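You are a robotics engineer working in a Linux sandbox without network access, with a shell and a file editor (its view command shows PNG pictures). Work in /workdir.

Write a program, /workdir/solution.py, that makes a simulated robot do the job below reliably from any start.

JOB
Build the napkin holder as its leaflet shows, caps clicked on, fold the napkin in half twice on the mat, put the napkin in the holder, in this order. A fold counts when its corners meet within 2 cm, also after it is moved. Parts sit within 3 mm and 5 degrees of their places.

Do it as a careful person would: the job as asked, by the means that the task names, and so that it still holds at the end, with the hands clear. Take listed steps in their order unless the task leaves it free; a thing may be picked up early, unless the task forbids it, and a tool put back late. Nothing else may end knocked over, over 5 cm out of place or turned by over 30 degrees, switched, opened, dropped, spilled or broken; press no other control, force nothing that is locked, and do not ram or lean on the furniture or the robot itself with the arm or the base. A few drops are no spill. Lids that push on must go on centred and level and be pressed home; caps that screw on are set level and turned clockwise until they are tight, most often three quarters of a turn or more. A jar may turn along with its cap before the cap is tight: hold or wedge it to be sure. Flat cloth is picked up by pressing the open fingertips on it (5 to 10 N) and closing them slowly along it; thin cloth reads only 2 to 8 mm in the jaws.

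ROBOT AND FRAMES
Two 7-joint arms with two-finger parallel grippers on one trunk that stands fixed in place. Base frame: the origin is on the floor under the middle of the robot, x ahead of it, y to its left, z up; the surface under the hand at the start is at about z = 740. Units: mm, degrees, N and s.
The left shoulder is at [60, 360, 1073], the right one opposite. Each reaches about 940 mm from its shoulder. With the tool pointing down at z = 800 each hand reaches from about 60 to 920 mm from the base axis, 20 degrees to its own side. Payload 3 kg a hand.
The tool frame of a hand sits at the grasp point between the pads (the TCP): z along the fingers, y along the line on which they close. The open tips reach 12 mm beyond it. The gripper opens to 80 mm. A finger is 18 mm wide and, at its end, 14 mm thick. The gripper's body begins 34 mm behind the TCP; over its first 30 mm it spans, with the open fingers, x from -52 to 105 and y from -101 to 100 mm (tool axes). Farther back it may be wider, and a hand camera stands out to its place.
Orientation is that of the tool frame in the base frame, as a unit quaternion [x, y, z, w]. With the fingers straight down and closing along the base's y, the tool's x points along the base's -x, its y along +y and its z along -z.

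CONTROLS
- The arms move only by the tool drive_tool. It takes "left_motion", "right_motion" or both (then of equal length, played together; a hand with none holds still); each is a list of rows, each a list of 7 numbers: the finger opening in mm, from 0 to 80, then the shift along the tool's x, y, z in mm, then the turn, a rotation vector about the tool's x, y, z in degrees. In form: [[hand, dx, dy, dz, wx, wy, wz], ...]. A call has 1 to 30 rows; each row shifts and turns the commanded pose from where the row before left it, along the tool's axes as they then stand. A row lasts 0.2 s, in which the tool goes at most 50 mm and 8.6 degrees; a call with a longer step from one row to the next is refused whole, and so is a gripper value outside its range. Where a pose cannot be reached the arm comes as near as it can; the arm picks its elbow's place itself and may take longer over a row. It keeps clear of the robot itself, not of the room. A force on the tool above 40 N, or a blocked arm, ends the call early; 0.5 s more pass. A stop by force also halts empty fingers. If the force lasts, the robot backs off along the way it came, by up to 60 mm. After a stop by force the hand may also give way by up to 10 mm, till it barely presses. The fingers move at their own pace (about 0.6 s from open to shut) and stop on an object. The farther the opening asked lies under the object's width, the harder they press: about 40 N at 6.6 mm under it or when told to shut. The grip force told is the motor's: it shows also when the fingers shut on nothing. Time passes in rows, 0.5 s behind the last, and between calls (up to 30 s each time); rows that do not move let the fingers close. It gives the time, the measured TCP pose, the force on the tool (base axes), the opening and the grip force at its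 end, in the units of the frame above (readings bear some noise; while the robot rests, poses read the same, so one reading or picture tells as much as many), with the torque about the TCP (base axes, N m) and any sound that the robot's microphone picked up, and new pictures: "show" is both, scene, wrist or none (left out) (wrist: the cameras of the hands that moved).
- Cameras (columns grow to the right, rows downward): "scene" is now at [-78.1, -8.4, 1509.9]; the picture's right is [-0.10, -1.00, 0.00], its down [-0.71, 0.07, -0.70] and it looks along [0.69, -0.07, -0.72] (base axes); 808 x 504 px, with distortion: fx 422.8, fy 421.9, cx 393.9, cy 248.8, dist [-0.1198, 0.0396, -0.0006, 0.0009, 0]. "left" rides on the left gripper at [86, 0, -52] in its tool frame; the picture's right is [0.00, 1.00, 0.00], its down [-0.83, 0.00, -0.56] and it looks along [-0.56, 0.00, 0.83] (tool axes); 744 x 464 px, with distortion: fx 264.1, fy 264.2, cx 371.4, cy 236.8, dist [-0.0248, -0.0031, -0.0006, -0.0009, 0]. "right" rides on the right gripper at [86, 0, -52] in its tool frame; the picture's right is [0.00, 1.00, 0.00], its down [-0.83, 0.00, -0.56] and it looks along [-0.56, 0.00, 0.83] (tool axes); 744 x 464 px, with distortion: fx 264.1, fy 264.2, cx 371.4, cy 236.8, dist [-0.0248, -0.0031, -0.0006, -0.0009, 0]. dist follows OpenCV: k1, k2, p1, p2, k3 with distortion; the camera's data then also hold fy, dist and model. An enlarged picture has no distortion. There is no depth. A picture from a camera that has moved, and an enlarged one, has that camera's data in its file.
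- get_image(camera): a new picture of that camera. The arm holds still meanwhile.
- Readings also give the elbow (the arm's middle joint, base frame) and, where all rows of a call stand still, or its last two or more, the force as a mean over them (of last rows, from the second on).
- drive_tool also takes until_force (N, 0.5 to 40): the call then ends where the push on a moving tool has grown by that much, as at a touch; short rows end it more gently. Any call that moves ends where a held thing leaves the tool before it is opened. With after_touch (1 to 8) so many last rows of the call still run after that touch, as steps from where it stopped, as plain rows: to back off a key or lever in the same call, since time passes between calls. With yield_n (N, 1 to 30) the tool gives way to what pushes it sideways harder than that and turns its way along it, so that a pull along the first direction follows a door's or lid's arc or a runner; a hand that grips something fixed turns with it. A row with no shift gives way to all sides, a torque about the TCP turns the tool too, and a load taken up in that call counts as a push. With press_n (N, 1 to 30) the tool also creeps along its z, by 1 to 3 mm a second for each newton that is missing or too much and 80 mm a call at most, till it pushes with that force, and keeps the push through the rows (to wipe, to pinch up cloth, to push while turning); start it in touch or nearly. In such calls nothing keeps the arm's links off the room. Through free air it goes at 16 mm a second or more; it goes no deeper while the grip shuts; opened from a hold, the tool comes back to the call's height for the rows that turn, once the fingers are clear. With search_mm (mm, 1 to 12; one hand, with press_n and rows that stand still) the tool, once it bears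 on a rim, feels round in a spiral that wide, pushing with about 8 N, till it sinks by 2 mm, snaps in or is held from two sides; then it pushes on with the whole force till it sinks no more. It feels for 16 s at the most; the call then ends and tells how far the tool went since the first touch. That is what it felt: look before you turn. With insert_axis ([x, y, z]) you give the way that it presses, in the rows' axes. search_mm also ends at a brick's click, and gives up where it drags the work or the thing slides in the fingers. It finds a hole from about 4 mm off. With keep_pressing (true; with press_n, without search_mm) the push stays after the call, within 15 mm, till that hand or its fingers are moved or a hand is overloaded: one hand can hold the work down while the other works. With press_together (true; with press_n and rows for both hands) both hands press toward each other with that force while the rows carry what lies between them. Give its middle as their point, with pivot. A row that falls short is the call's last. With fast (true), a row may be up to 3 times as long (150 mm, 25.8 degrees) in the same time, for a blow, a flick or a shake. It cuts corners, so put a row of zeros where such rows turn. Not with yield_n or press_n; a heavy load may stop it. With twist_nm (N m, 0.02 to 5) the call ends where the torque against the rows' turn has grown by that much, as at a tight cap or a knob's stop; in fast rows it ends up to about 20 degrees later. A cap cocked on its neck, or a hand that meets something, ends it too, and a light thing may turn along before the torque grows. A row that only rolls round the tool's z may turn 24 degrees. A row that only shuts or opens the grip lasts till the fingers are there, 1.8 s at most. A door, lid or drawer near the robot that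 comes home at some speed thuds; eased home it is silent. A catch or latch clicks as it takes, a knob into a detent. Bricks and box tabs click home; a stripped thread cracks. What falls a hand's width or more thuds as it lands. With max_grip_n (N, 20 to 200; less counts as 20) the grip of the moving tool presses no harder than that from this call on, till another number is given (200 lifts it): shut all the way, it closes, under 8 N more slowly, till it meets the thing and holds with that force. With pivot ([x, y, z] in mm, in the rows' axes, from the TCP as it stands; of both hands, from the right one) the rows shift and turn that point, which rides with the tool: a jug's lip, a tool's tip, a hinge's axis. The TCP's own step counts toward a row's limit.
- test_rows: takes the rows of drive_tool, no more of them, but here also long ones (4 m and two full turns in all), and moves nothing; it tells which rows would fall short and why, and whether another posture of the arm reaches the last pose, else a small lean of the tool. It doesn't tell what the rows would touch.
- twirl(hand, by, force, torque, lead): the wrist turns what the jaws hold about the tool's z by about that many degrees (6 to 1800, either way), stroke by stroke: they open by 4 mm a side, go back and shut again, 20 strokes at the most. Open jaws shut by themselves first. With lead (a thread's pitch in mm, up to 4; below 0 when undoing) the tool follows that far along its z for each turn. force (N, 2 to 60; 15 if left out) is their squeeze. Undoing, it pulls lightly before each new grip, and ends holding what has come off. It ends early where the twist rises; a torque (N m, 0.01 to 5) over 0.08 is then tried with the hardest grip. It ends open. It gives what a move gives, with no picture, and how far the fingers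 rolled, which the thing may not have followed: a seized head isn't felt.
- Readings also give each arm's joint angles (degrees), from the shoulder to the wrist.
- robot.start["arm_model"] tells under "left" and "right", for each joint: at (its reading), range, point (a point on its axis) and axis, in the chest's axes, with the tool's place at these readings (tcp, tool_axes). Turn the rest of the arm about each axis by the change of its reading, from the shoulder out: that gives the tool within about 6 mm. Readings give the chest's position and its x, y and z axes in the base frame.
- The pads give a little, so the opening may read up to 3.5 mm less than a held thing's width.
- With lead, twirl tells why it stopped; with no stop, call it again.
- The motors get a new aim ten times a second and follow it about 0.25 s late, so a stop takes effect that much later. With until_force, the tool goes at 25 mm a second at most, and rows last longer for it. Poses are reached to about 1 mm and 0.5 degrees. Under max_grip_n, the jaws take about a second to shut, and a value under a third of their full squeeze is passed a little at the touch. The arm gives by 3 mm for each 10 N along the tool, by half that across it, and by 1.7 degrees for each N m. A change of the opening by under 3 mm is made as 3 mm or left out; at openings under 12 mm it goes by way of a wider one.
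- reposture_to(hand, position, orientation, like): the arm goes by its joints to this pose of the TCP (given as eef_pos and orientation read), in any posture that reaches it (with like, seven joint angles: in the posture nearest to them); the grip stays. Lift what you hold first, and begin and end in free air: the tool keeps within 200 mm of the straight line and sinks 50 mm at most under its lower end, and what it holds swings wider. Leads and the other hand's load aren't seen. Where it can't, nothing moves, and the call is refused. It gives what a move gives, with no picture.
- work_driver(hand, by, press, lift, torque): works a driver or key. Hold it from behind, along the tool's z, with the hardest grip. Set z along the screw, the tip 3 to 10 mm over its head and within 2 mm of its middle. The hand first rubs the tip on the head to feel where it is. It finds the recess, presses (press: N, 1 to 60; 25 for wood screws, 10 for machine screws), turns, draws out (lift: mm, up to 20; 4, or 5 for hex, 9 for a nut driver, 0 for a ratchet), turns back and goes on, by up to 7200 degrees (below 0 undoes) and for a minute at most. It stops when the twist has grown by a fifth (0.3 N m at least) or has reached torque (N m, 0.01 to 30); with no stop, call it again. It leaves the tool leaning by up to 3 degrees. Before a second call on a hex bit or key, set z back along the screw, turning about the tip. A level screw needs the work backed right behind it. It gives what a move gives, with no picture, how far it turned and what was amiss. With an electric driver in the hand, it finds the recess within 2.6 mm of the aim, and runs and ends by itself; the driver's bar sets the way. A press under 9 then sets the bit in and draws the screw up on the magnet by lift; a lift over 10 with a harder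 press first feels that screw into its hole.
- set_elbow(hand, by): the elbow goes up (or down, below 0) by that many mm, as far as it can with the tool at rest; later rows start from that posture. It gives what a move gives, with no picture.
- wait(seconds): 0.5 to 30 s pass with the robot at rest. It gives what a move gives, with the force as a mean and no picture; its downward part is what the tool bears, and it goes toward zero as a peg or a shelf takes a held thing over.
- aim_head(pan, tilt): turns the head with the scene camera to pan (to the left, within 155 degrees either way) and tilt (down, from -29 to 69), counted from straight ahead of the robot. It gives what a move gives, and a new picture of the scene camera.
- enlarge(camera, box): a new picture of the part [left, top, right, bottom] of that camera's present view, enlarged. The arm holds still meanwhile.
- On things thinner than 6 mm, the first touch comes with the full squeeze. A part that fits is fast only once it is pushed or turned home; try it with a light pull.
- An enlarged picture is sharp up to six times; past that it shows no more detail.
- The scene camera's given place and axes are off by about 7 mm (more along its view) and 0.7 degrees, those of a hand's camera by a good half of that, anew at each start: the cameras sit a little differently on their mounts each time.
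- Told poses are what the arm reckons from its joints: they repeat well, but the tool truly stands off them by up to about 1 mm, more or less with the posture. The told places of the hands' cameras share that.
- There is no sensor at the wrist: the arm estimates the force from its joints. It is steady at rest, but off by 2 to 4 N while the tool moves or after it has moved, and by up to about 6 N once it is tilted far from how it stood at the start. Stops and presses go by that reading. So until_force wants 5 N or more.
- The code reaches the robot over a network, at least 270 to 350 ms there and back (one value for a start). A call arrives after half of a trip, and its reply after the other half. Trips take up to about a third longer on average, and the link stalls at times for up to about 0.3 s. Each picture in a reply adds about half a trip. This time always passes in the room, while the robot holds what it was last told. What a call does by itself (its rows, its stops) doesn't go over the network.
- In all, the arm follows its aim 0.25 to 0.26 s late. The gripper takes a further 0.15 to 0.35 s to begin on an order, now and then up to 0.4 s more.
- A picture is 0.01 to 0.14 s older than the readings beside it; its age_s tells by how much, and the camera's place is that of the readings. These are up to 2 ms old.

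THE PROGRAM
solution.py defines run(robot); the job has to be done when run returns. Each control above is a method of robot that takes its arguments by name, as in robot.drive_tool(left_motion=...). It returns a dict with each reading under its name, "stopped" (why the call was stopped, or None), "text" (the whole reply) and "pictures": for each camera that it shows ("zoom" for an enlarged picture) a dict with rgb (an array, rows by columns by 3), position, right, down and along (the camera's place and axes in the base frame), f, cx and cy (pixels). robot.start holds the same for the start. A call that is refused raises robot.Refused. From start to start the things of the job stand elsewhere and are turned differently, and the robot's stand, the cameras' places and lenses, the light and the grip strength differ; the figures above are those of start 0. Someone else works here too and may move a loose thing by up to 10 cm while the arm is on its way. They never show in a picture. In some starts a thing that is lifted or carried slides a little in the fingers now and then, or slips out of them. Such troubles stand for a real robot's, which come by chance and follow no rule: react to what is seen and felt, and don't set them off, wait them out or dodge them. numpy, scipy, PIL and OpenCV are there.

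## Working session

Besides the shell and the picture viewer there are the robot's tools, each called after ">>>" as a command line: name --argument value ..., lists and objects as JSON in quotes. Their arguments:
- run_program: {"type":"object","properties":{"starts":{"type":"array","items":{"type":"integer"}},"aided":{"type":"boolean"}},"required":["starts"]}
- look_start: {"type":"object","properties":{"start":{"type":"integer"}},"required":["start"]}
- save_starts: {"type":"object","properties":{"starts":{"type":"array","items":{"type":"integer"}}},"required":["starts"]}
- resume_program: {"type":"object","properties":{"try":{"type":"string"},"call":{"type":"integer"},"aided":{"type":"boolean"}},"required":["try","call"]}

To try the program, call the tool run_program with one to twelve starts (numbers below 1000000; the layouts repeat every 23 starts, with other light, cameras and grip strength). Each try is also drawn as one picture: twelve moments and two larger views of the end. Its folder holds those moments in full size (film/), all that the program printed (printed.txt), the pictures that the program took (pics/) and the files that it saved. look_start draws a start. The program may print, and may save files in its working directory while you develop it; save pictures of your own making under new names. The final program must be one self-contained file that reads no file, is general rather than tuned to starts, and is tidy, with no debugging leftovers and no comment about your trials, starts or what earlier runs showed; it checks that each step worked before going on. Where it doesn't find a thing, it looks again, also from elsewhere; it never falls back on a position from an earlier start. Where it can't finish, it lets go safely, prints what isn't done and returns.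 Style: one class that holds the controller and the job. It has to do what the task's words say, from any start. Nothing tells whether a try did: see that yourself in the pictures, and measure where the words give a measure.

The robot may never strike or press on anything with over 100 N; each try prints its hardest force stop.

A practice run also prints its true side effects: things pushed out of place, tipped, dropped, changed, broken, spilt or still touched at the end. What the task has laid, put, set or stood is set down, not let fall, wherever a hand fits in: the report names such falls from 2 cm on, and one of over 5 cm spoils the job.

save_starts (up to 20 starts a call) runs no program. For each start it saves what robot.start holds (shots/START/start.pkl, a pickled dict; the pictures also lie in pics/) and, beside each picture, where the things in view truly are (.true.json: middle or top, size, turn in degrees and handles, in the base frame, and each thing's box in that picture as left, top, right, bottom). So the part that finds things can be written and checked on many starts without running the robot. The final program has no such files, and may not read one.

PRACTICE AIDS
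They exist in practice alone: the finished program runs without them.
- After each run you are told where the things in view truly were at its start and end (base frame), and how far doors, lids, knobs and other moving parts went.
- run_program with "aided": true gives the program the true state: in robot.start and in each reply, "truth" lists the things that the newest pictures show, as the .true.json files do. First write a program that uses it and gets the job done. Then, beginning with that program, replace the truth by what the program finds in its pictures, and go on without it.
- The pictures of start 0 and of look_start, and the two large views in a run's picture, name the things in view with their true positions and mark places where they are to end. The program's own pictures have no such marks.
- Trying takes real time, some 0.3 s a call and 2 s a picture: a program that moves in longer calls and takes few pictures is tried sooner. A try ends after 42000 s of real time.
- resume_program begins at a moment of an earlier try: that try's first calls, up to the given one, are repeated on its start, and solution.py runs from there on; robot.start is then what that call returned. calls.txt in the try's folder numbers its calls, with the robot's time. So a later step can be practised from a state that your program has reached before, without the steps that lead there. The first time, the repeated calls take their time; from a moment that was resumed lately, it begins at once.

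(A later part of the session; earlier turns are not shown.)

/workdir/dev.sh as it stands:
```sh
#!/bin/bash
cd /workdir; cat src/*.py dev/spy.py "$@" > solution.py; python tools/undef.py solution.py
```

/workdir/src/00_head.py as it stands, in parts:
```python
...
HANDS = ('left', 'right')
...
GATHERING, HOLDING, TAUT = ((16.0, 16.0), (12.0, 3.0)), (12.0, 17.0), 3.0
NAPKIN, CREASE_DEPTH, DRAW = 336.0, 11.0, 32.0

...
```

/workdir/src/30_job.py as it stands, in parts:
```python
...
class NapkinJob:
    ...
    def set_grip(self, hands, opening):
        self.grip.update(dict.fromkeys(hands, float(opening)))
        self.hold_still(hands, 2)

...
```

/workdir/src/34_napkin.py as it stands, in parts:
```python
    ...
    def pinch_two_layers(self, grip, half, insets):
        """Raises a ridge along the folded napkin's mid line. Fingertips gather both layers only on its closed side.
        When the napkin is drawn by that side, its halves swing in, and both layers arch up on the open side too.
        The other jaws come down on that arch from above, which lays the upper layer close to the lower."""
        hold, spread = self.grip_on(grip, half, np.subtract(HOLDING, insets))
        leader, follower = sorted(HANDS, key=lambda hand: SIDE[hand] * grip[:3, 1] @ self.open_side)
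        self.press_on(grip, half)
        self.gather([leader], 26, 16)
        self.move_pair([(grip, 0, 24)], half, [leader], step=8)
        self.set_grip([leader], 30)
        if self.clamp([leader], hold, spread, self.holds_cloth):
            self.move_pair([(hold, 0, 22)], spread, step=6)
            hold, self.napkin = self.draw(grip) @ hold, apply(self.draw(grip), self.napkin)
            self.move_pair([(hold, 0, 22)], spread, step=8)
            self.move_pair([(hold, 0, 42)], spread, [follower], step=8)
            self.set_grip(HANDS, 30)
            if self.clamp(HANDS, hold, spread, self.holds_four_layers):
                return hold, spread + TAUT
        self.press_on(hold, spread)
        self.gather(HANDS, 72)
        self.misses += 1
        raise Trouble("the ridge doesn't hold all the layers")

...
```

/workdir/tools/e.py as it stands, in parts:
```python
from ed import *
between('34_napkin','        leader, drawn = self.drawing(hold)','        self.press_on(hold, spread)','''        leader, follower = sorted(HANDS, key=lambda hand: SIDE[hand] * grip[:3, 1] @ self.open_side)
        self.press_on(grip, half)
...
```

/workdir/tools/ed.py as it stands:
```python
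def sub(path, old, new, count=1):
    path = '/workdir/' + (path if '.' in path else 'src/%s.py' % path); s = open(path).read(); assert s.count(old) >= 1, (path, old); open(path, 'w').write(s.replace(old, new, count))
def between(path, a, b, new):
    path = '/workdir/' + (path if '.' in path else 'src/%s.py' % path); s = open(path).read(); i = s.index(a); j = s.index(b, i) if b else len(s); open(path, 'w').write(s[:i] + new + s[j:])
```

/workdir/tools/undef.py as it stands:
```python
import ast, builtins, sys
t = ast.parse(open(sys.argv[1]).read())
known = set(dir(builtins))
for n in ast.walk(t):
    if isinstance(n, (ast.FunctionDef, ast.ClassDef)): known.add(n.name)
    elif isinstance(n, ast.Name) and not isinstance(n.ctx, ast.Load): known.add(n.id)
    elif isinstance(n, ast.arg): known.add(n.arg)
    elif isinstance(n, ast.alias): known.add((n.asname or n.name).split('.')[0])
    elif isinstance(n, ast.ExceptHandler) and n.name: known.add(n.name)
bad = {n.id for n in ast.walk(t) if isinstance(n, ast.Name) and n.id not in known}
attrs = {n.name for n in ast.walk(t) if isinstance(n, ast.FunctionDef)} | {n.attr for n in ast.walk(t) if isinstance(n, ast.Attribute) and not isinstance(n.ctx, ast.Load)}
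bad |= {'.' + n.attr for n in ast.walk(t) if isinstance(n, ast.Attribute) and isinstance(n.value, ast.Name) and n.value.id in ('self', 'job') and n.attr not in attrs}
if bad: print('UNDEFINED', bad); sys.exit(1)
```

>>> run_program --starts '[461,464,465,467,479,480,483,484,485,486,487,490]' --aided true

```text
start 461: the program ran to its end; ended at 355 s after 139 calls; force stops 0; side effects: none; picture: runs/249_start461/film.png
truly, at the start (base frame, mm): holder middle [623.0, 5.0, 768.0], turned -85.0 degrees; snowflake panel middle [591.0, -191.0, 764.0], turned -7.0 degrees; lettered panel middle [587.0, -227.0, 764.0], turned -7.0 degrees; snowflake panel middle [582.0, -263.0, 764.0], turned -7.0 degrees; lettered panel middle [578.0, -299.0, 764.0], turned -7.0 degrees; snow cap middle [791.0, -140.0, 750.0], turned -171.0 degrees; snow cap middle [801.0, 12.0, 750.0], turned -178.0 degrees; snow cap middle [788.0, -36.0, 750.0], turned -100.0 degrees; snow cap middle [792.0, -245.0, 750.0], turned 100.0 degrees; napkin middle [692.0, 365.0, 741.0], its own corners [[490.0, 489.0, 741.0], [567.0, 164.0, 741.0], [893.0, 248.0, 741.0], [818.0, 558.0, 741.0]], 98% lying open; mat top [710.0, 360.0, 740.0], turned 90.0 degrees; holder top [623.0, 5.0, 748.0], turned 95.0 degrees; panel rest middle [584.0, -245.0, 748.0], turned -97.0 degrees; long snowflake arm middle [585.0, -372.0, 746.0], turned -3.0 degrees; long snowflake arm middle [585.0, -438.0, 746.0], turned 1.0 degrees; long snowflake arm middle [735.0, -372.0, 746.0], turned 3.0 degrees
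truly, at the end (base frame, mm): holder middle [623.0, 5.0, 768.0], turned -85.0 degrees; snowflake panel middle [591.0, -191.0, 764.0], turned -7.0 degrees; lettered panel middle [587.0, -227.0, 764.0], turned -7.0 degrees; snowflake panel middle [582.0, -263.0, 764.0], turned -7.0 degrees; lettered panel middle [578.0, -299.0, 764.0], turned -7.0 degrees; snow cap middle [791.0, -140.0, 750.0], turned -171.0 degrees; snow cap middle [801.0, 12.0, 750.0], turned -178.0 degrees; snow cap middle [788.0, -36.0, 750.0], turned -100.0 degrees; napkin middle [614.0, 292.0, 742.0], its own corners [[708.0, 357.0, 743.0], [705.0, 358.0, 741.0], [706.0, 357.0, 741.0], [704.0, 355.0, 742.0]], 26% lying open; mat top [710.0, 360.0, 740.0], turned 90.0 degrees; holder top [623.0, 5.0, 748.0], turned 95.0 degrees
calls 139 time 354

start 464: the program ran to its end; ended at 323 s after 137 calls; force stops 0; side effects: none; picture: runs/249_start464/film.png
truly, at the start (base frame, mm): holder middle [528.0, -69.0, 768.0], turned -97.0 degrees; snowflake panel middle [598.0, -237.0, 764.0], turned -1.0 degrees; lettered panel middle [597.0, -273.0, 764.0], turned -1.0 degrees; snowflake panel middle [597.0, -309.0, 764.0], turned -1.0 degrees; lettered panel middle [596.0, -345.0, 764.0], turned -1.0 degrees; snow cap middle [792.0, 12.0, 750.0], turned 35.0 degrees; snow cap middle [771.0, -329.0, 750.0], turned -46.0 degrees; snow cap middle [730.0, 7.0, 750.0], turned 44.0 degrees; snow cap middle [717.0, -163.0, 750.0], turned -54.0 degrees; napkin middle [737.0, 259.0, 741.0], its own corners [[557.0, 412.0, 741.0], [582.0, 80.0, 741.0], [917.0, 112.0, 741.0], [892.0, 430.0, 741.0]], 97% lying open; mat top [710.0, 260.0, 740.0], turned 90.0 degrees; holder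 top [528.0, -69.0, 748.0], turned 83.0 degrees; panel rest middle [597.0, -291.0, 748.0], turned -91.0 degrees; long snowflake arm middle [585.0, -472.0, 746.0], turned -3.0 degrees; long snowflake arm middle [735.0, -472.0, 746.0], turned 3.0 degrees; long snowflake arm middle [585.0, -538.0, 746.0], turned 1.0 degrees
truly, at the end (base frame, mm): holder middle [528.0, -69.0, 768.0], turned -97.0 degrees; snowflake panel middle [598.0, -237.0, 764.0], turned -1.0 degrees; lettered panel middle [597.0, -273.0, 764.0], turned -1.0 degrees; snowflake panel middle [597.0, -309.0, 764.0], turned -1.0 degrees; lettered panel middle [596.0, -345.0, 764.0], turned -1.0 degrees; snow cap middle [792.0, 12.0, 750.0], turned 35.0 degrees; snow cap middle [771.0, -329.0, 750.0], turned -46.0 degrees; snow cap middle [730.0, 7.0, 750.0], turned 44.0 degrees; snow cap middle [717.0, -163.0, 750.0], turned -54.0 degrees; napkin middle [621.0, 205.0, 742.0], its own corners [[725.0, 255.0, 743.0], [720.0, 254.0, 741.0], [722.0, 253.0, 741.0], [722.0, 252.0, 742.0]], 27% lying open; mat top [710.0, 260.0, 740.0], turned 90.0 degrees; holder top [528.0, -69.0, 748.0], turned 83.0 degrees
calls 137 time 322

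start 465: the program ran to its end; ended at 280 s after 123 calls; force stops 0; side effects: none; picture: runs/249_start465/film.png
truly, at the start (base frame, mm): holder middle [647.0, -97.0, 768.0], turned -84.0 degrees; snowflake panel middle [649.0, -290.0, 764.0], turned -9.0 degrees; lettered panel middle [643.0, -326.0, 764.0], turned -9.0 degrees; snowflake panel middle [638.0, -361.0, 764.0], turned -9.0 degrees; lettered panel middle [632.0, -397.0, 764.0], turned -9.0 degrees; snow cap middle [814.0, -24.0, 750.0], turned -109.0 degrees; snow cap middle [816.0, 42.0, 750.0], turned -106.0 degrees; snow cap middle [813.0, -125.0, 750.0], turned -93.0 degrees; snow cap middle [798.0, -356.0, 750.0], turned 149.0 degrees; napkin middle [652.0, 278.0, 741.0], its own corners [[496.0, 456.0, 741.0], [472.0, 123.0, 741.0], [808.0, 105.0, 741.0], [831.0, 424.0, 741.0]], 98% lying open; mat top [710.0, 260.0, 740.0], turned 90.0 degrees; holder top [647.0, -97.0, 748.0], turned 96.0 degrees; panel rest middle [640.0, -344.0, 748.0], turned -99.0 degrees; long snowflake arm middle [585.0, -472.0, 746.0], turned -3.0 degrees; long snowflake arm middle [585.0, -538.0, 746.0], turned 1.0 degrees; long snowflake arm middle [735.0, -472.0, 746.0], turned 3.0 degrees
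truly, at the end (base frame, mm): holder middle [647.0, -97.0, 768.0], turned -84.0 degrees; snowflake panel middle [649.0, -290.0, 764.0], turned -9.0 degrees; lettered panel middle [643.0, -326.0, 764.0], turned -9.0 degrees; snowflake panel middle [638.0, -361.0, 764.0], turned -9.0 degrees; lettered panel middle [632.0, -397.0, 764.0], turned -9.0 degrees; snow cap middle [814.0, -24.0, 750.0], turned -109.0 degrees; snow cap middle [816.0, 42.0, 750.0], turned -106.0 degrees; snow cap middle [813.0, -125.0, 750.0], turned -93.0 degrees; napkin middle [627.0, 228.0, 742.0], its own corners [[732.0, 275.0, 743.0], [725.0, 276.0, 741.0], [730.0, 276.0, 741.0], [727.0, 275.0, 743.0]], 26% lying open; mat top [710.0, 260.0, 740.0], turned 90.0 degrees; holder top [647.0, -97.0, 748.0], turned 96.0 degrees
calls 123 time 279

start 467: the program ran to its end; ended at 334 s after 137 calls; force stops 0; side effects: none; picture: runs/249_start467/film.png
truly, at the start (base frame, mm): holder middle [559.0, -68.0, 768.0], turned -177.0 degrees; snowflake panel middle [578.0, -290.0, 764.0], turned -8.0 degrees; lettered panel middle [573.0, -326.0, 764.0], turned -8.0 degrees; snowflake panel middle [568.0, -362.0, 764.0], turned -8.0 degrees; lettered panel middle [563.0, -397.0, 764.0], turned -8.0 degrees; snow cap middle [795.0, -30.0, 750.0], turned -82.0 degrees; snow cap middle [732.0, -6.0, 750.0], turned 103.0 degrees; snow cap middle [762.0, 37.0, 750.0], turned -117.0 degrees; snow cap middle [811.0, 38.0, 750.0], turned -51.0 degrees; napkin middle [687.0, 306.0, 741.0], its own corners [[485.0, 430.0, 741.0], [561.0, 105.0, 741.0], [887.0, 188.0, 741.0], [814.0, 498.0, 741.0]], 98% lying open; mat top [710.0, 260.0, 740.0], turned 90.0 degrees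; holder top [559.0, -68.0, 748.0], turned 3.0 degrees; panel rest middle [571.0, -344.0, 748.0], turned -98.0 degrees; napkin holder leaflet middle [944.0, -165.0, 873.0], turned -90.0 degrees; long snowflake arm middle [585.0, -472.0, 746.0], turned -3.0 degrees; long snowflake arm middle [735.0, -472.0, 746.0], turned 3.0 degrees
truly, at the end (base frame, mm): holder middle [559.0, -68.0, 768.0], turned -177.0 degrees; snowflake panel middle [578.0, -290.0, 764.0], turned -8.0 degrees; lettered panel middle [573.0, -326.0, 764.0], turned -8.0 degrees; snowflake panel middle [568.0, -362.0, 764.0], turned -8.0 degrees; lettered panel middle [563.0, -397.0, 764.0], turned -8.0 degrees; snow cap middle [795.0, -30.0, 750.0], turned -82.0 degrees; snow cap middle [732.0, -6.0, 750.0], turned 103.0 degrees; snow cap middle [762.0, 37.0, 750.0], turned -117.0 degrees; snow cap middle [811.0, 38.0, 750.0], turned -51.0 degrees; napkin middle [622.0, 221.0, 742.0], its own corners [[727.0, 269.0, 743.0], [722.0, 271.0, 741.0], [724.0, 270.0, 741.0], [723.0, 267.0, 742.0]], 26% lying open; mat top [710.0, 260.0, 740.0], turned 90.0 degrees; holder top [559.0, -68.0, 748.0], turned 3.0 degrees
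calls 137 time 333

start 479: the program ran to its end; ended at 309 s after 137 calls; force stops 0; side effects: none; picture: runs/249_start479/film.png
truly, at the start (base frame, mm): holder middle [596.0, -92.0, 768.0], turned -87.0 degrees; snowflake panel middle [583.0, -257.0, 764.0], turned 0.0 degrees; lettered panel middle [583.0, -293.0, 764.0], turned 0.0 degrees; snowflake panel middle [583.0, -329.0, 764.0], turned 0.0 degrees; lettered panel middle [583.0, -365.0, 764.0], turned 0.0 degrees; snow cap middle [809.0, 44.0, 750.0], turned -147.0 degrees; snow cap middle [781.0, -103.0, 750.0], turned -62.0 degrees; snow cap middle [737.0, -302.0, 750.0], turned 151.0 degrees; snow cap middle [791.0, -216.0, 750.0], turned 111.0 degrees; napkin middle [683.0, 305.0, 741.0], its own corners [[492.0, 444.0, 741.0], [542.0, 115.0, 741.0], [873.0, 171.0, 741.0], [825.0, 487.0, 741.0]], 98% lying open; mat top [710.0, 260.0, 740.0], turned 90.0 degrees; holder top [596.0, -92.0, 748.0], turned 93.0 degrees; panel rest middle [583.0, -311.0, 748.0], turned -90.0 degrees; long snowflake arm middle [585.0, -472.0, 746.0], turned -3.0 degrees; long snowflake arm middle [735.0, -472.0, 746.0], turned 3.0 degrees; napkin holder leaflet middle [944.0, -165.0, 873.0], turned -90.0 degrees
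truly, at the end (base frame, mm): holder middle [596.0, -92.0, 768.0], turned -87.0 degrees; snowflake panel middle [583.0, -257.0, 764.0], turned 0.0 degrees; lettered panel middle [583.0, -293.0, 764.0], turned 0.0 degrees; snowflake panel middle [583.0, -329.0, 764.0], turned 0.0 degrees; lettered panel middle [583.0, -365.0, 764.0], turned 0.0 degrees; snow cap middle [809.0, 44.0, 750.0], turned -147.0 degrees; snow cap middle [781.0, -103.0, 750.0], turned -62.0 degrees; snow cap middle [737.0, -302.0, 750.0], turned 151.0 degrees; snow cap middle [791.0, -216.0, 750.0], turned 111.0 degrees; napkin middle [629.0, 217.0, 742.0], its own corners [[734.0, 264.0, 744.0], [729.0, 265.0, 741.0], [731.0, 264.0, 742.0], [729.0, 264.0, 743.0]], 27% lying open; mat top [710.0, 260.0, 740.0], turned 90.0 degrees; holder top [596.0, -92.0, 748.0], turned 93.0 degrees
calls 137 time 308

start 480: the program ran to its end; ended at 361 s after 151 calls; force stops 0; side effects: none; picture: runs/249_start480/film.png
truly, at the start (base frame, mm): holder middle [583.0, -13.0, 768.0], turned -89.0 degrees; snowflake panel middle [632.0, -189.0, 764.0], turned -1.0 degrees; lettered panel middle [632.0, -225.0, 764.0], turned -1.0 degrees; snowflake panel middle [631.0, -261.0, 764.0], turned -1.0 degrees; lettered panel middle [631.0, -297.0, 764.0], turned -1.0 degrees; snow cap middle [798.0, -161.0, 750.0], turned -34.0 degrees; snow cap middle [748.0, 87.0, 750.0], turned -34.0 degrees; snow cap middle [804.0, -2.0, 750.0], turned -66.0 degrees; snow cap middle [756.0, -131.0, 750.0], turned -89.0 degrees; napkin middle [740.0, 376.0, 741.0], its own corners [[532.0, 490.0, 741.0], [624.0, 170.0, 741.0], [946.0, 269.0, 741.0], [858.0, 574.0, 741.0]], 98%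 lying open; mat top [710.0, 360.0, 740.0], turned 90.0 degrees; holder top [583.0, -13.0, 748.0], turned 91.0 degrees; panel rest middle [632.0, -243.0, 748.0], turned -91.0 degrees; long snowflake arm middle [585.0, -372.0, 746.0], turned -3.0 degrees; long snowflake arm middle [735.0, -372.0, 746.0], turned 3.0 degrees; long snowflake arm middle [585.0, -438.0, 746.0], turned 1.0 degrees
truly, at the end (base frame, mm): holder middle [583.0, -13.0, 768.0], turned -89.0 degrees; snowflake panel middle [632.0, -189.0, 764.0], turned -1.0 degrees; lettered panel middle [632.0, -225.0, 764.0], turned -1.0 degrees; snowflake panel middle [631.0, -261.0, 764.0], turned -1.0 degrees; lettered panel middle [631.0, -297.0, 764.0], turned -1.0 degrees; snow cap middle [798.0, -161.0, 750.0], turned -34.0 degrees; snow cap middle [748.0, 87.0, 750.0], turned -34.0 degrees; snow cap middle [804.0, -2.0, 750.0], turned -66.0 degrees; snow cap middle [756.0, -131.0, 750.0], turned -89.0 degrees; napkin middle [639.0, 266.0, 742.0], its own corners [[744.0, 314.0, 744.0], [739.0, 314.0, 741.0], [741.0, 314.0, 742.0], [740.0, 313.0, 743.0]], 26% lying open; mat top [710.0, 360.0, 740.0], turned 90.0 degrees; holder top [583.0, -13.0, 748.0], turned 91.0 degrees
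calls 150 time 360

start 483: the program ran to its end; ended at 323 s after 135 calls; force stops 0; side effects: none; picture: runs/249_start483/film.png
truly, at the start (base frame, mm): holder middle [559.0, -224.0, 768.0], turned -90.0 degrees; snowflake panel middle [542.0, -397.0, 764.0], turned -5.0 degrees; lettered panel middle [539.0, -433.0, 764.0], turned -5.0 degrees; snowflake panel middle [536.0, -469.0, 764.0], turned -5.0 degrees; lettered panel middle [533.0, -505.0, 764.0], turned -5.0 degrees; snow cap middle [799.0, -342.0, 750.0], turned -120.0 degrees; snow cap middle [808.0, -161.0, 750.0], turned -72.0 degrees; snow cap middle [744.0, -293.0, 750.0], turned -70.0 degrees; snow cap middle [723.0, -125.0, 750.0], turned 54.0 degrees; napkin middle [725.0, 181.0, 741.0], its own corners [[540.0, 328.0, 741.0], [576.0, -4.0, 741.0], [910.0, 40.0, 741.0], [874.0, 356.0, 741.0]], 98% lying open; mat top [710.0, 110.0, 740.0], turned 90.0 degrees; holder top [559.0, -224.0, 748.0], turned 90.0 degrees; panel rest middle [538.0, -451.0, 748.0], turned -95.0 degrees
truly, at the end (base frame, mm): holder middle [559.0, -224.0, 768.0], turned -90.0 degrees; snowflake panel middle [542.0, -397.0, 764.0], turned -5.0 degrees; lettered panel middle [539.0, -433.0, 764.0], turned -5.0 degrees; snowflake panel middle [536.0, -469.0, 764.0], turned -5.0 degrees; lettered panel middle [533.0, -505.0, 764.0], turned -5.0 degrees; snow cap middle [799.0, -342.0, 750.0], turned -120.0 degrees; snow cap middle [808.0, -161.0, 750.0], turned -72.0 degrees; snow cap middle [744.0, -293.0, 750.0], turned -70.0 degrees; snow cap middle [723.0, -125.0, 750.0], turned 54.0 degrees; napkin middle [605.0, 40.0, 742.0], its own corners [[687.0, 120.0, 743.0], [683.0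, 119.0, 741.0], [683.0, 118.0, 741.0], [684.0, 117.0, 742.0]], 27% lying open; mat top [710.0, 110.0, 740.0], turned 90.0 degrees; holder top [559.0, -224.0, 748.0], turned 90.0 degrees; panel rest middle [538.0, -451.0, 748.0], turned -95.0 degrees
calls 135 time 322

start 484: the program ran to its end; ended at 356 s after 145 calls; force stops 0; side effects: none; picture: runs/249_start484/film.png
truly, at the start (base frame, mm): holder middle [623.0, 5.0, 768.0], turned -85.0 degrees; snowflake panel middle [591.0, -191.0, 764.0], turned -7.0 degrees; lettered panel middle [587.0, -227.0, 764.0], turned -7.0 degrees; snowflake panel middle [582.0, -263.0, 764.0], turned -7.0 degrees; lettered panel middle [578.0, -299.0, 764.0], turned -7.0 degrees; snow cap middle [791.0, -140.0, 750.0], turned -171.0 degrees; snow cap middle [801.0, 12.0, 750.0], turned -178.0 degrees; snow cap middle [788.0, -36.0, 750.0], turned -100.0 degrees; snow cap middle [792.0, -245.0, 750.0], turned 100.0 degrees; napkin middle [692.0, 365.0, 741.0], its own corners [[490.0, 489.0, 741.0], [567.0, 164.0, 741.0], [893.0, 248.0, 741.0], [818.0, 558.0, 741.0]], 98% lying open; mat top [710.0, 360.0, 740.0], turned 90.0 degrees; holder top [623.0, 5.0, 748.0], turned 95.0 degrees; panel rest middle [584.0, -245.0, 748.0], turned -97.0 degrees; long snowflake arm middle [585.0, -372.0, 746.0], turned -3.0 degrees; long snowflake arm middle [585.0, -438.0, 746.0], turned 1.0 degrees; long snowflake arm middle [735.0, -372.0, 746.0], turned 3.0 degrees
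truly, at the end (base frame, mm): holder middle [623.0, 5.0, 768.0], turned -85.0 degrees; snowflake panel middle [591.0, -191.0, 764.0], turned -7.0 degrees; lettered panel middle [587.0, -227.0, 764.0], turned -7.0 degrees; snowflake panel middle [582.0, -263.0, 764.0], turned -7.0 degrees; lettered panel middle [578.0, -299.0, 764.0], turned -7.0 degrees; snow cap middle [791.0, -140.0, 750.0], turned -171.0 degrees; snow cap middle [801.0, 12.0, 750.0], turned -178.0 degrees; snow cap middle [788.0, -36.0, 750.0], turned -100.0 degrees; snow cap middle [792.0, -245.0, 750.0], turned 100.0 degrees; napkin middle [604.0, 283.0, 742.0], its own corners [[698.0, 348.0, 744.0], [696.0, 346.0, 741.0], [696.0, 348.0, 742.0], [694.0, 347.0, 743.0]], 26% lying open; mat top [710.0, 360.0, 740.0], turned 90.0 degrees; holder top [623.0, 5.0, 748.0], turned 95.0 degrees
calls 145 time 356

start 485: the program ran to its end; ended at 280 s after 124 calls; force stops 0; side effects: none; picture: runs/249_start485/film.png
truly, at the start (base frame, mm): holder middle [652.0, -169.0, 768.0], turned -93.0 degrees; snowflake panel middle [558.0, -382.0, 764.0], turned 32.0 degrees; lettered panel middle [577.0, -412.0, 764.0], turned 32.0 degrees; snowflake panel middle [596.0, -442.0, 764.0], turned 32.0 degrees; lettered panel middle [616.0, -473.0, 764.0], turned 32.0 degrees; snow cap middle [818.0, -60.0, 750.0], turned 67.0 degrees; snow cap middle [816.0, -185.0, 750.0], turned -79.0 degrees; snow cap middle [755.0, -360.0, 750.0], turned 159.0 degrees; snow cap middle [797.0, -477.0, 750.0], turned 21.0 degrees; napkin middle [695.0, 201.0, 741.0], its own corners [[529.0, 369.0, 741.0], [525.0, 36.0, 741.0], [861.0, 38.0, 741.0], [864.0, 357.0, 741.0]], 98%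 lying open; mat top [710.0, 160.0, 740.0], turned 90.0 degrees; holder top [652.0, -169.0, 748.0], turned 87.0 degrees; panel rest middle [587.0, -427.0, 748.0], turned -58.0 degrees; long snowflake arm middle [585.0, -572.0, 746.0], turned -3.0 degrees; long snowflake arm middle [585.0, -638.0, 746.0], turned 1.0 degrees; long snowflake arm middle [735.0, -572.0, 746.0], turned 3.0 degrees
truly, at the end (base frame, mm): holder middle [652.0, -169.0, 768.0], turned -93.0 degrees; snowflake panel middle [558.0, -382.0, 764.0], turned 32.0 degrees; lettered panel middle [577.0, -412.0, 764.0], turned 32.0 degrees; snowflake panel middle [596.0, -442.0, 764.0], turned 32.0 degrees; lettered panel middle [616.0, -473.0, 764.0], turned 32.0 degrees; snow cap middle [818.0, -60.0, 750.0], turned 67.0 degrees; snow cap middle [816.0, -185.0, 750.0], turned -79.0 degrees; snow cap middle [755.0, -360.0, 750.0], turned 159.0 degrees; snow cap middle [797.0, -477.0, 750.0], turned 21.0 degrees; napkin middle [620.0, 144.0, 742.0], its own corners [[725.0, 193.0, 742.0], [720.0, 193.0, 741.0], [721.0, 192.0, 741.0], [721.0, 189.0, 742.0]], 27% lying open; mat top [710.0, 160.0, 740.0], turned 90.0 degrees; holder top [652.0, -169.0, 748.0], turned 87.0 degrees; star ornament pack middle [550.0, 660.0, 778.0], turned -90.0 degrees; snowflake ornament pack middle [650.0, 660.0, 778.0], turned -84.0 degrees
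calls 124 time 279

start 486: the program ran to its end; ended at 336 s after 143 calls; force stops 0; side effects: none; picture: runs/249_start486/film.png
truly, at the start (base frame, mm): holder middle [586.0, 24.0, 768.0], turned -92.0 degrees; snowflake panel middle [652.0, -188.0, 764.0], turned -30.0 degrees; lettered panel middle [634.0, -219.0, 764.0], turned -30.0 degrees; snowflake panel middle [616.0, -251.0, 764.0], turned -30.0 degrees; lettered panel middle [598.0, -282.0, 764.0], turned -30.0 degrees; snow cap middle [816.0, 124.0, 750.0], turned 83.0 degrees; snow cap middle [769.0, 57.0, 750.0], turned -125.0 degrees; snow cap middle [773.0, -55.0, 750.0], turned 3.0 degrees; snow cap middle [790.0, -114.0, 750.0], turned 80.0 degrees; napkin middle [710.0, 360.0, 741.0], its own corners [[525.0, 508.0, 741.0], [560.0, 177.0, 741.0], [894.0, 219.0, 741.0], [860.0, 536.0, 741.0]], 98% lying open; mat top [710.0, 360.0, 740.0], turned 90.0 degrees; holder top [586.0, 24.0, 748.0], turned 88.0 degrees; panel rest middle [625.0, -235.0, 748.0], turned -120.0 degrees; long snowflake arm middle [585.0, -372.0, 746.0], turned -3.0 degrees; long snowflake arm middle [585.0, -438.0, 746.0], turned 1.0 degrees; long snowflake arm middle [735.0, -372.0, 746.0], turned 3.0 degrees
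truly, at the end (base frame, mm): holder middle [586.0, 24.0, 768.0], turned -92.0 degrees; snow cap middle [816.0, 124.0, 750.0], turned 83.0 degrees; snow cap middle [769.0, 57.0, 750.0], turned -125.0 degrees; snow cap middle [773.0, -55.0, 750.0], turned 3.0 degrees; snow cap middle [790.0, -114.0, 750.0], turned 80.0 degrees; napkin middle [621.0, 315.0, 742.0], its own corners [[725.0, 364.0, 743.0], [720.0, 364.0, 741.0], [722.0, 361.0, 741.0], [722.0, 363.0, 742.0]], 27% lying open; mat top [710.0, 360.0, 740.0], turned 90.0 degrees; holder top [586.0, 24.0, 748.0], turned 88.0 degrees
calls 143 time 335

start 487: the program ran to its end; ended at 350 s after 151 calls; force stops 0; side effects: none; picture: runs/249_start487/film.png
truly, at the start (base frame, mm): holder middle [528.0, -69.0, 768.0], turned -97.0 degrees; snowflake panel middle [598.0, -237.0, 764.0], turned -1.0 degrees; lettered panel middle [597.0, -273.0, 764.0], turned -1.0 degrees; snowflake panel middle [597.0, -309.0, 764.0], turned -1.0 degrees; lettered panel middle [596.0, -345.0, 764.0], turned -1.0 degrees; snow cap middle [792.0, 12.0, 750.0], turned 35.0 degrees; snow cap middle [771.0, -329.0, 750.0], turned -46.0 degrees; snow cap middle [730.0, 7.0, 750.0], turned 44.0 degrees; snow cap middle [717.0, -163.0, 750.0], turned -54.0 degrees; napkin middle [737.0, 259.0, 741.0], its own corners [[557.0, 412.0, 741.0], [582.0, 80.0, 741.0], [917.0, 112.0, 741.0], [892.0, 430.0, 741.0]], 97% lying open; mat top [710.0, 260.0, 740.0], turned 90.0 degrees; holder top [528.0, -69.0, 748.0], turned 83.0 degrees; panel rest middle [597.0, -291.0, 748.0], turned -91.0 degrees; long snowflake arm middle [585.0, -472.0, 746.0], turned -3.0 degrees; long snowflake arm middle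 [585.0, -538.0, 746.0], turned 1.0 degrees; long snowflake arm middle [735.0, -472.0, 746.0], turned 3.0 degrees
truly, at the end (base frame, mm): holder middle [528.0, -69.0, 768.0], turned -97.0 degrees; snowflake panel middle [598.0, -237.0, 764.0], turned -1.0 degrees; lettered panel middle [597.0, -273.0, 764.0], turned -1.0 degrees; snowflake panel middle [597.0, -309.0, 764.0], turned -1.0 degrees; lettered panel middle [596.0, -345.0, 764.0], turned -1.0 degrees; snow cap middle [792.0, 12.0, 750.0], turned 35.0 degrees; snow cap middle [771.0, -329.0, 750.0], turned -46.0 degrees; snow cap middle [730.0, 7.0, 750.0], turned 44.0 degrees; snow cap middle [717.0, -163.0, 750.0], turned -54.0 degrees; napkin middle [621.0, 203.0, 742.0], its own corners [[725.0, 249.0, 743.0], [721.0, 253.0, 741.0], [723.0, 251.0, 741.0], [722.0, 249.0, 742.0]], 26% lying open; mat top [710.0, 260.0, 740.0], turned 90.0 degrees; holder top [528.0, -69.0, 748.0], turned 83.0 degrees
calls 151 time 350

start 490: the program ran to its end; ended at 332 s after 134 calls; force stops 0; side effects: none; picture: runs/249_start490/film.png
truly, at the start (base frame, mm): holder middle [559.0, -68.0, 768.0], turned -177.0 degrees; snowflake panel middle [578.0, -290.0, 764.0], turned -8.0 degrees; lettered panel middle [573.0, -326.0, 764.0], turned -8.0 degrees; snowflake panel middle [568.0, -362.0, 764.0], turned -8.0 degrees; lettered panel middle [563.0, -397.0, 764.0], turned -8.0 degrees; snow cap middle [795.0, -30.0, 750.0], turned -82.0 degrees; snow cap middle [732.0, -6.0, 750.0], turned 103.0 degrees; snow cap middle [762.0, 37.0, 750.0], turned -117.0 degrees; snow cap middle [811.0, 38.0, 750.0], turned -51.0 degrees; napkin middle [687.0, 306.0, 741.0], its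 own corners [[485.0, 430.0, 741.0], [561.0, 105.0, 741.0], [887.0, 188.0, 741.0], [814.0, 498.0, 741.0]], 98% lying open; mat top [710.0, 260.0, 740.0], turned 90.0 degrees; holder top [559.0, -68.0, 748.0], turned 3.0 degrees; panel rest middle [571.0, -344.0, 748.0], turned -98.0 degrees; long snowflake arm middle [585.0, -472.0, 746.0], turned -3.0 degrees; long snowflake arm middle [585.0, -538.0, 746.0], turned 1.0 degrees; long snowflake arm middle [735.0, -472.0, 746.0], turned 3.0 degrees
truly, at the end (base frame, mm): holder middle [559.0, -68.0, 768.0], turned -177.0 degrees; snowflake panel middle [578.0, -290.0, 764.0], turned -8.0 degrees; lettered panel middle [573.0, -326.0, 764.0], turned -8.0 degrees; snowflake panel middle [568.0, -362.0, 764.0], turned -8.0 degrees; lettered panel middle [563.0, -397.0, 764.0], turned -8.0 degrees; snow cap middle [795.0, -30.0, 750.0], turned -82.0 degrees; snow cap middle [732.0, -6.0, 750.0], turned 103.0 degrees; snow cap middle [762.0, 37.0, 750.0], turned -117.0 degrees; snow cap middle [811.0, 38.0, 750.0], turned -51.0 degrees; napkin middle [623.0, 223.0, 742.0], its own corners [[728.0, 271.0, 744.0], [724.0, 270.0, 741.0], [726.0, 270.0, 742.0], [723.0, 270.0, 743.0]], 26% lying open; mat top [710.0, 260.0, 740.0], turned 90.0 degrees; holder top [559.0, -68.0, 748.0], turned 3.0 degrees
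calls 134 time 331
```

```bash
cd /workdir; for d in runs/249_*; do echo ${d: -3} $(cat $d/summary.txt); done
```

```text
461 V36,32 d f7 d a18 (3.9/2.5) e9[4,-5,2,2]t19 (4.2/2.5) e4[2,-1,0,-1]t14
464 V36,32 d f7 d a14 (4.7/3.9) e6[2,-3,0,-1]t15 (4.7/4.3) e5[2,-3,-1,0]t13
465 V32,30 f7 d a12 (4.3/2.4) e9[4,-6,-1,-1]t16 (4.3/3.8) e7[3,-4,1,-1]t14
467 V36,32 d f7 d a14 (5.2/4.0) e7[2,-6,-1,-2]t15 (4.8/4.0) e5[3,-3,0,0]t14
479 V36,32 d f7 d a21 (4.6/3.5) e8[2,-7,-2,-2]t16 (4.3/3.8) e5[4,-1,1,-1]t14
480 V32,30 d f6 d d a17 (4.6/4.2) e9[4,-6,1,0]t15 (4.4/4.2) e5[4,-1,1,0]t17
483 V32,30 d f6 d a21 (4.9/4.2) e5[2,-4,0,-2]t18 (4.9/4.3) e4[4,0,0,0]t14
484 V32,34 d f6 d a18 (3.9/2.3) e10[5,-5,2,3]t17 (4.2/2.5) e4[2,0,0,-2]t15
485 V36,32 f7 d a21 (5.1/3.8) e7[2,-5,-1,-3]t16 (4.6/3.5) e5[2,-2,-1,0]t13
486 V32,30 d f6 d d a15 (4.5/3.8) e7[2,-5,-3,-2]t15 (4.5/3.5) e5[2,-3,0,-1]t14
487 V32,34 d d f7 d a17 (4.2/4.0) e8[4,-4,2,2]t16 (4.4/4.0) e6[4,-1,1,1]t14
490 V32,34 d f6 d a16 (4.6/2.3) e7[3,-4,2,1]t16 (4.2/3.8) e5[3,0,1,-1]t14
```

```bash
cd /workdir/tools; python - <<'E'
from ed import *
sub('00_head', "336.0, 11.0, 32.0", "336.0, 11.0, 34.0")
sub('34_napkin', "            self.set_grip(HANDS, 30)", "            self.set_grip(HANDS, 32)")
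E
cd ..; rm -rf src_bak_ctx_c; cp -r src src_bak_ctx_c; ./dev.sh
```

```text
UNDEFINED {'main'}
```

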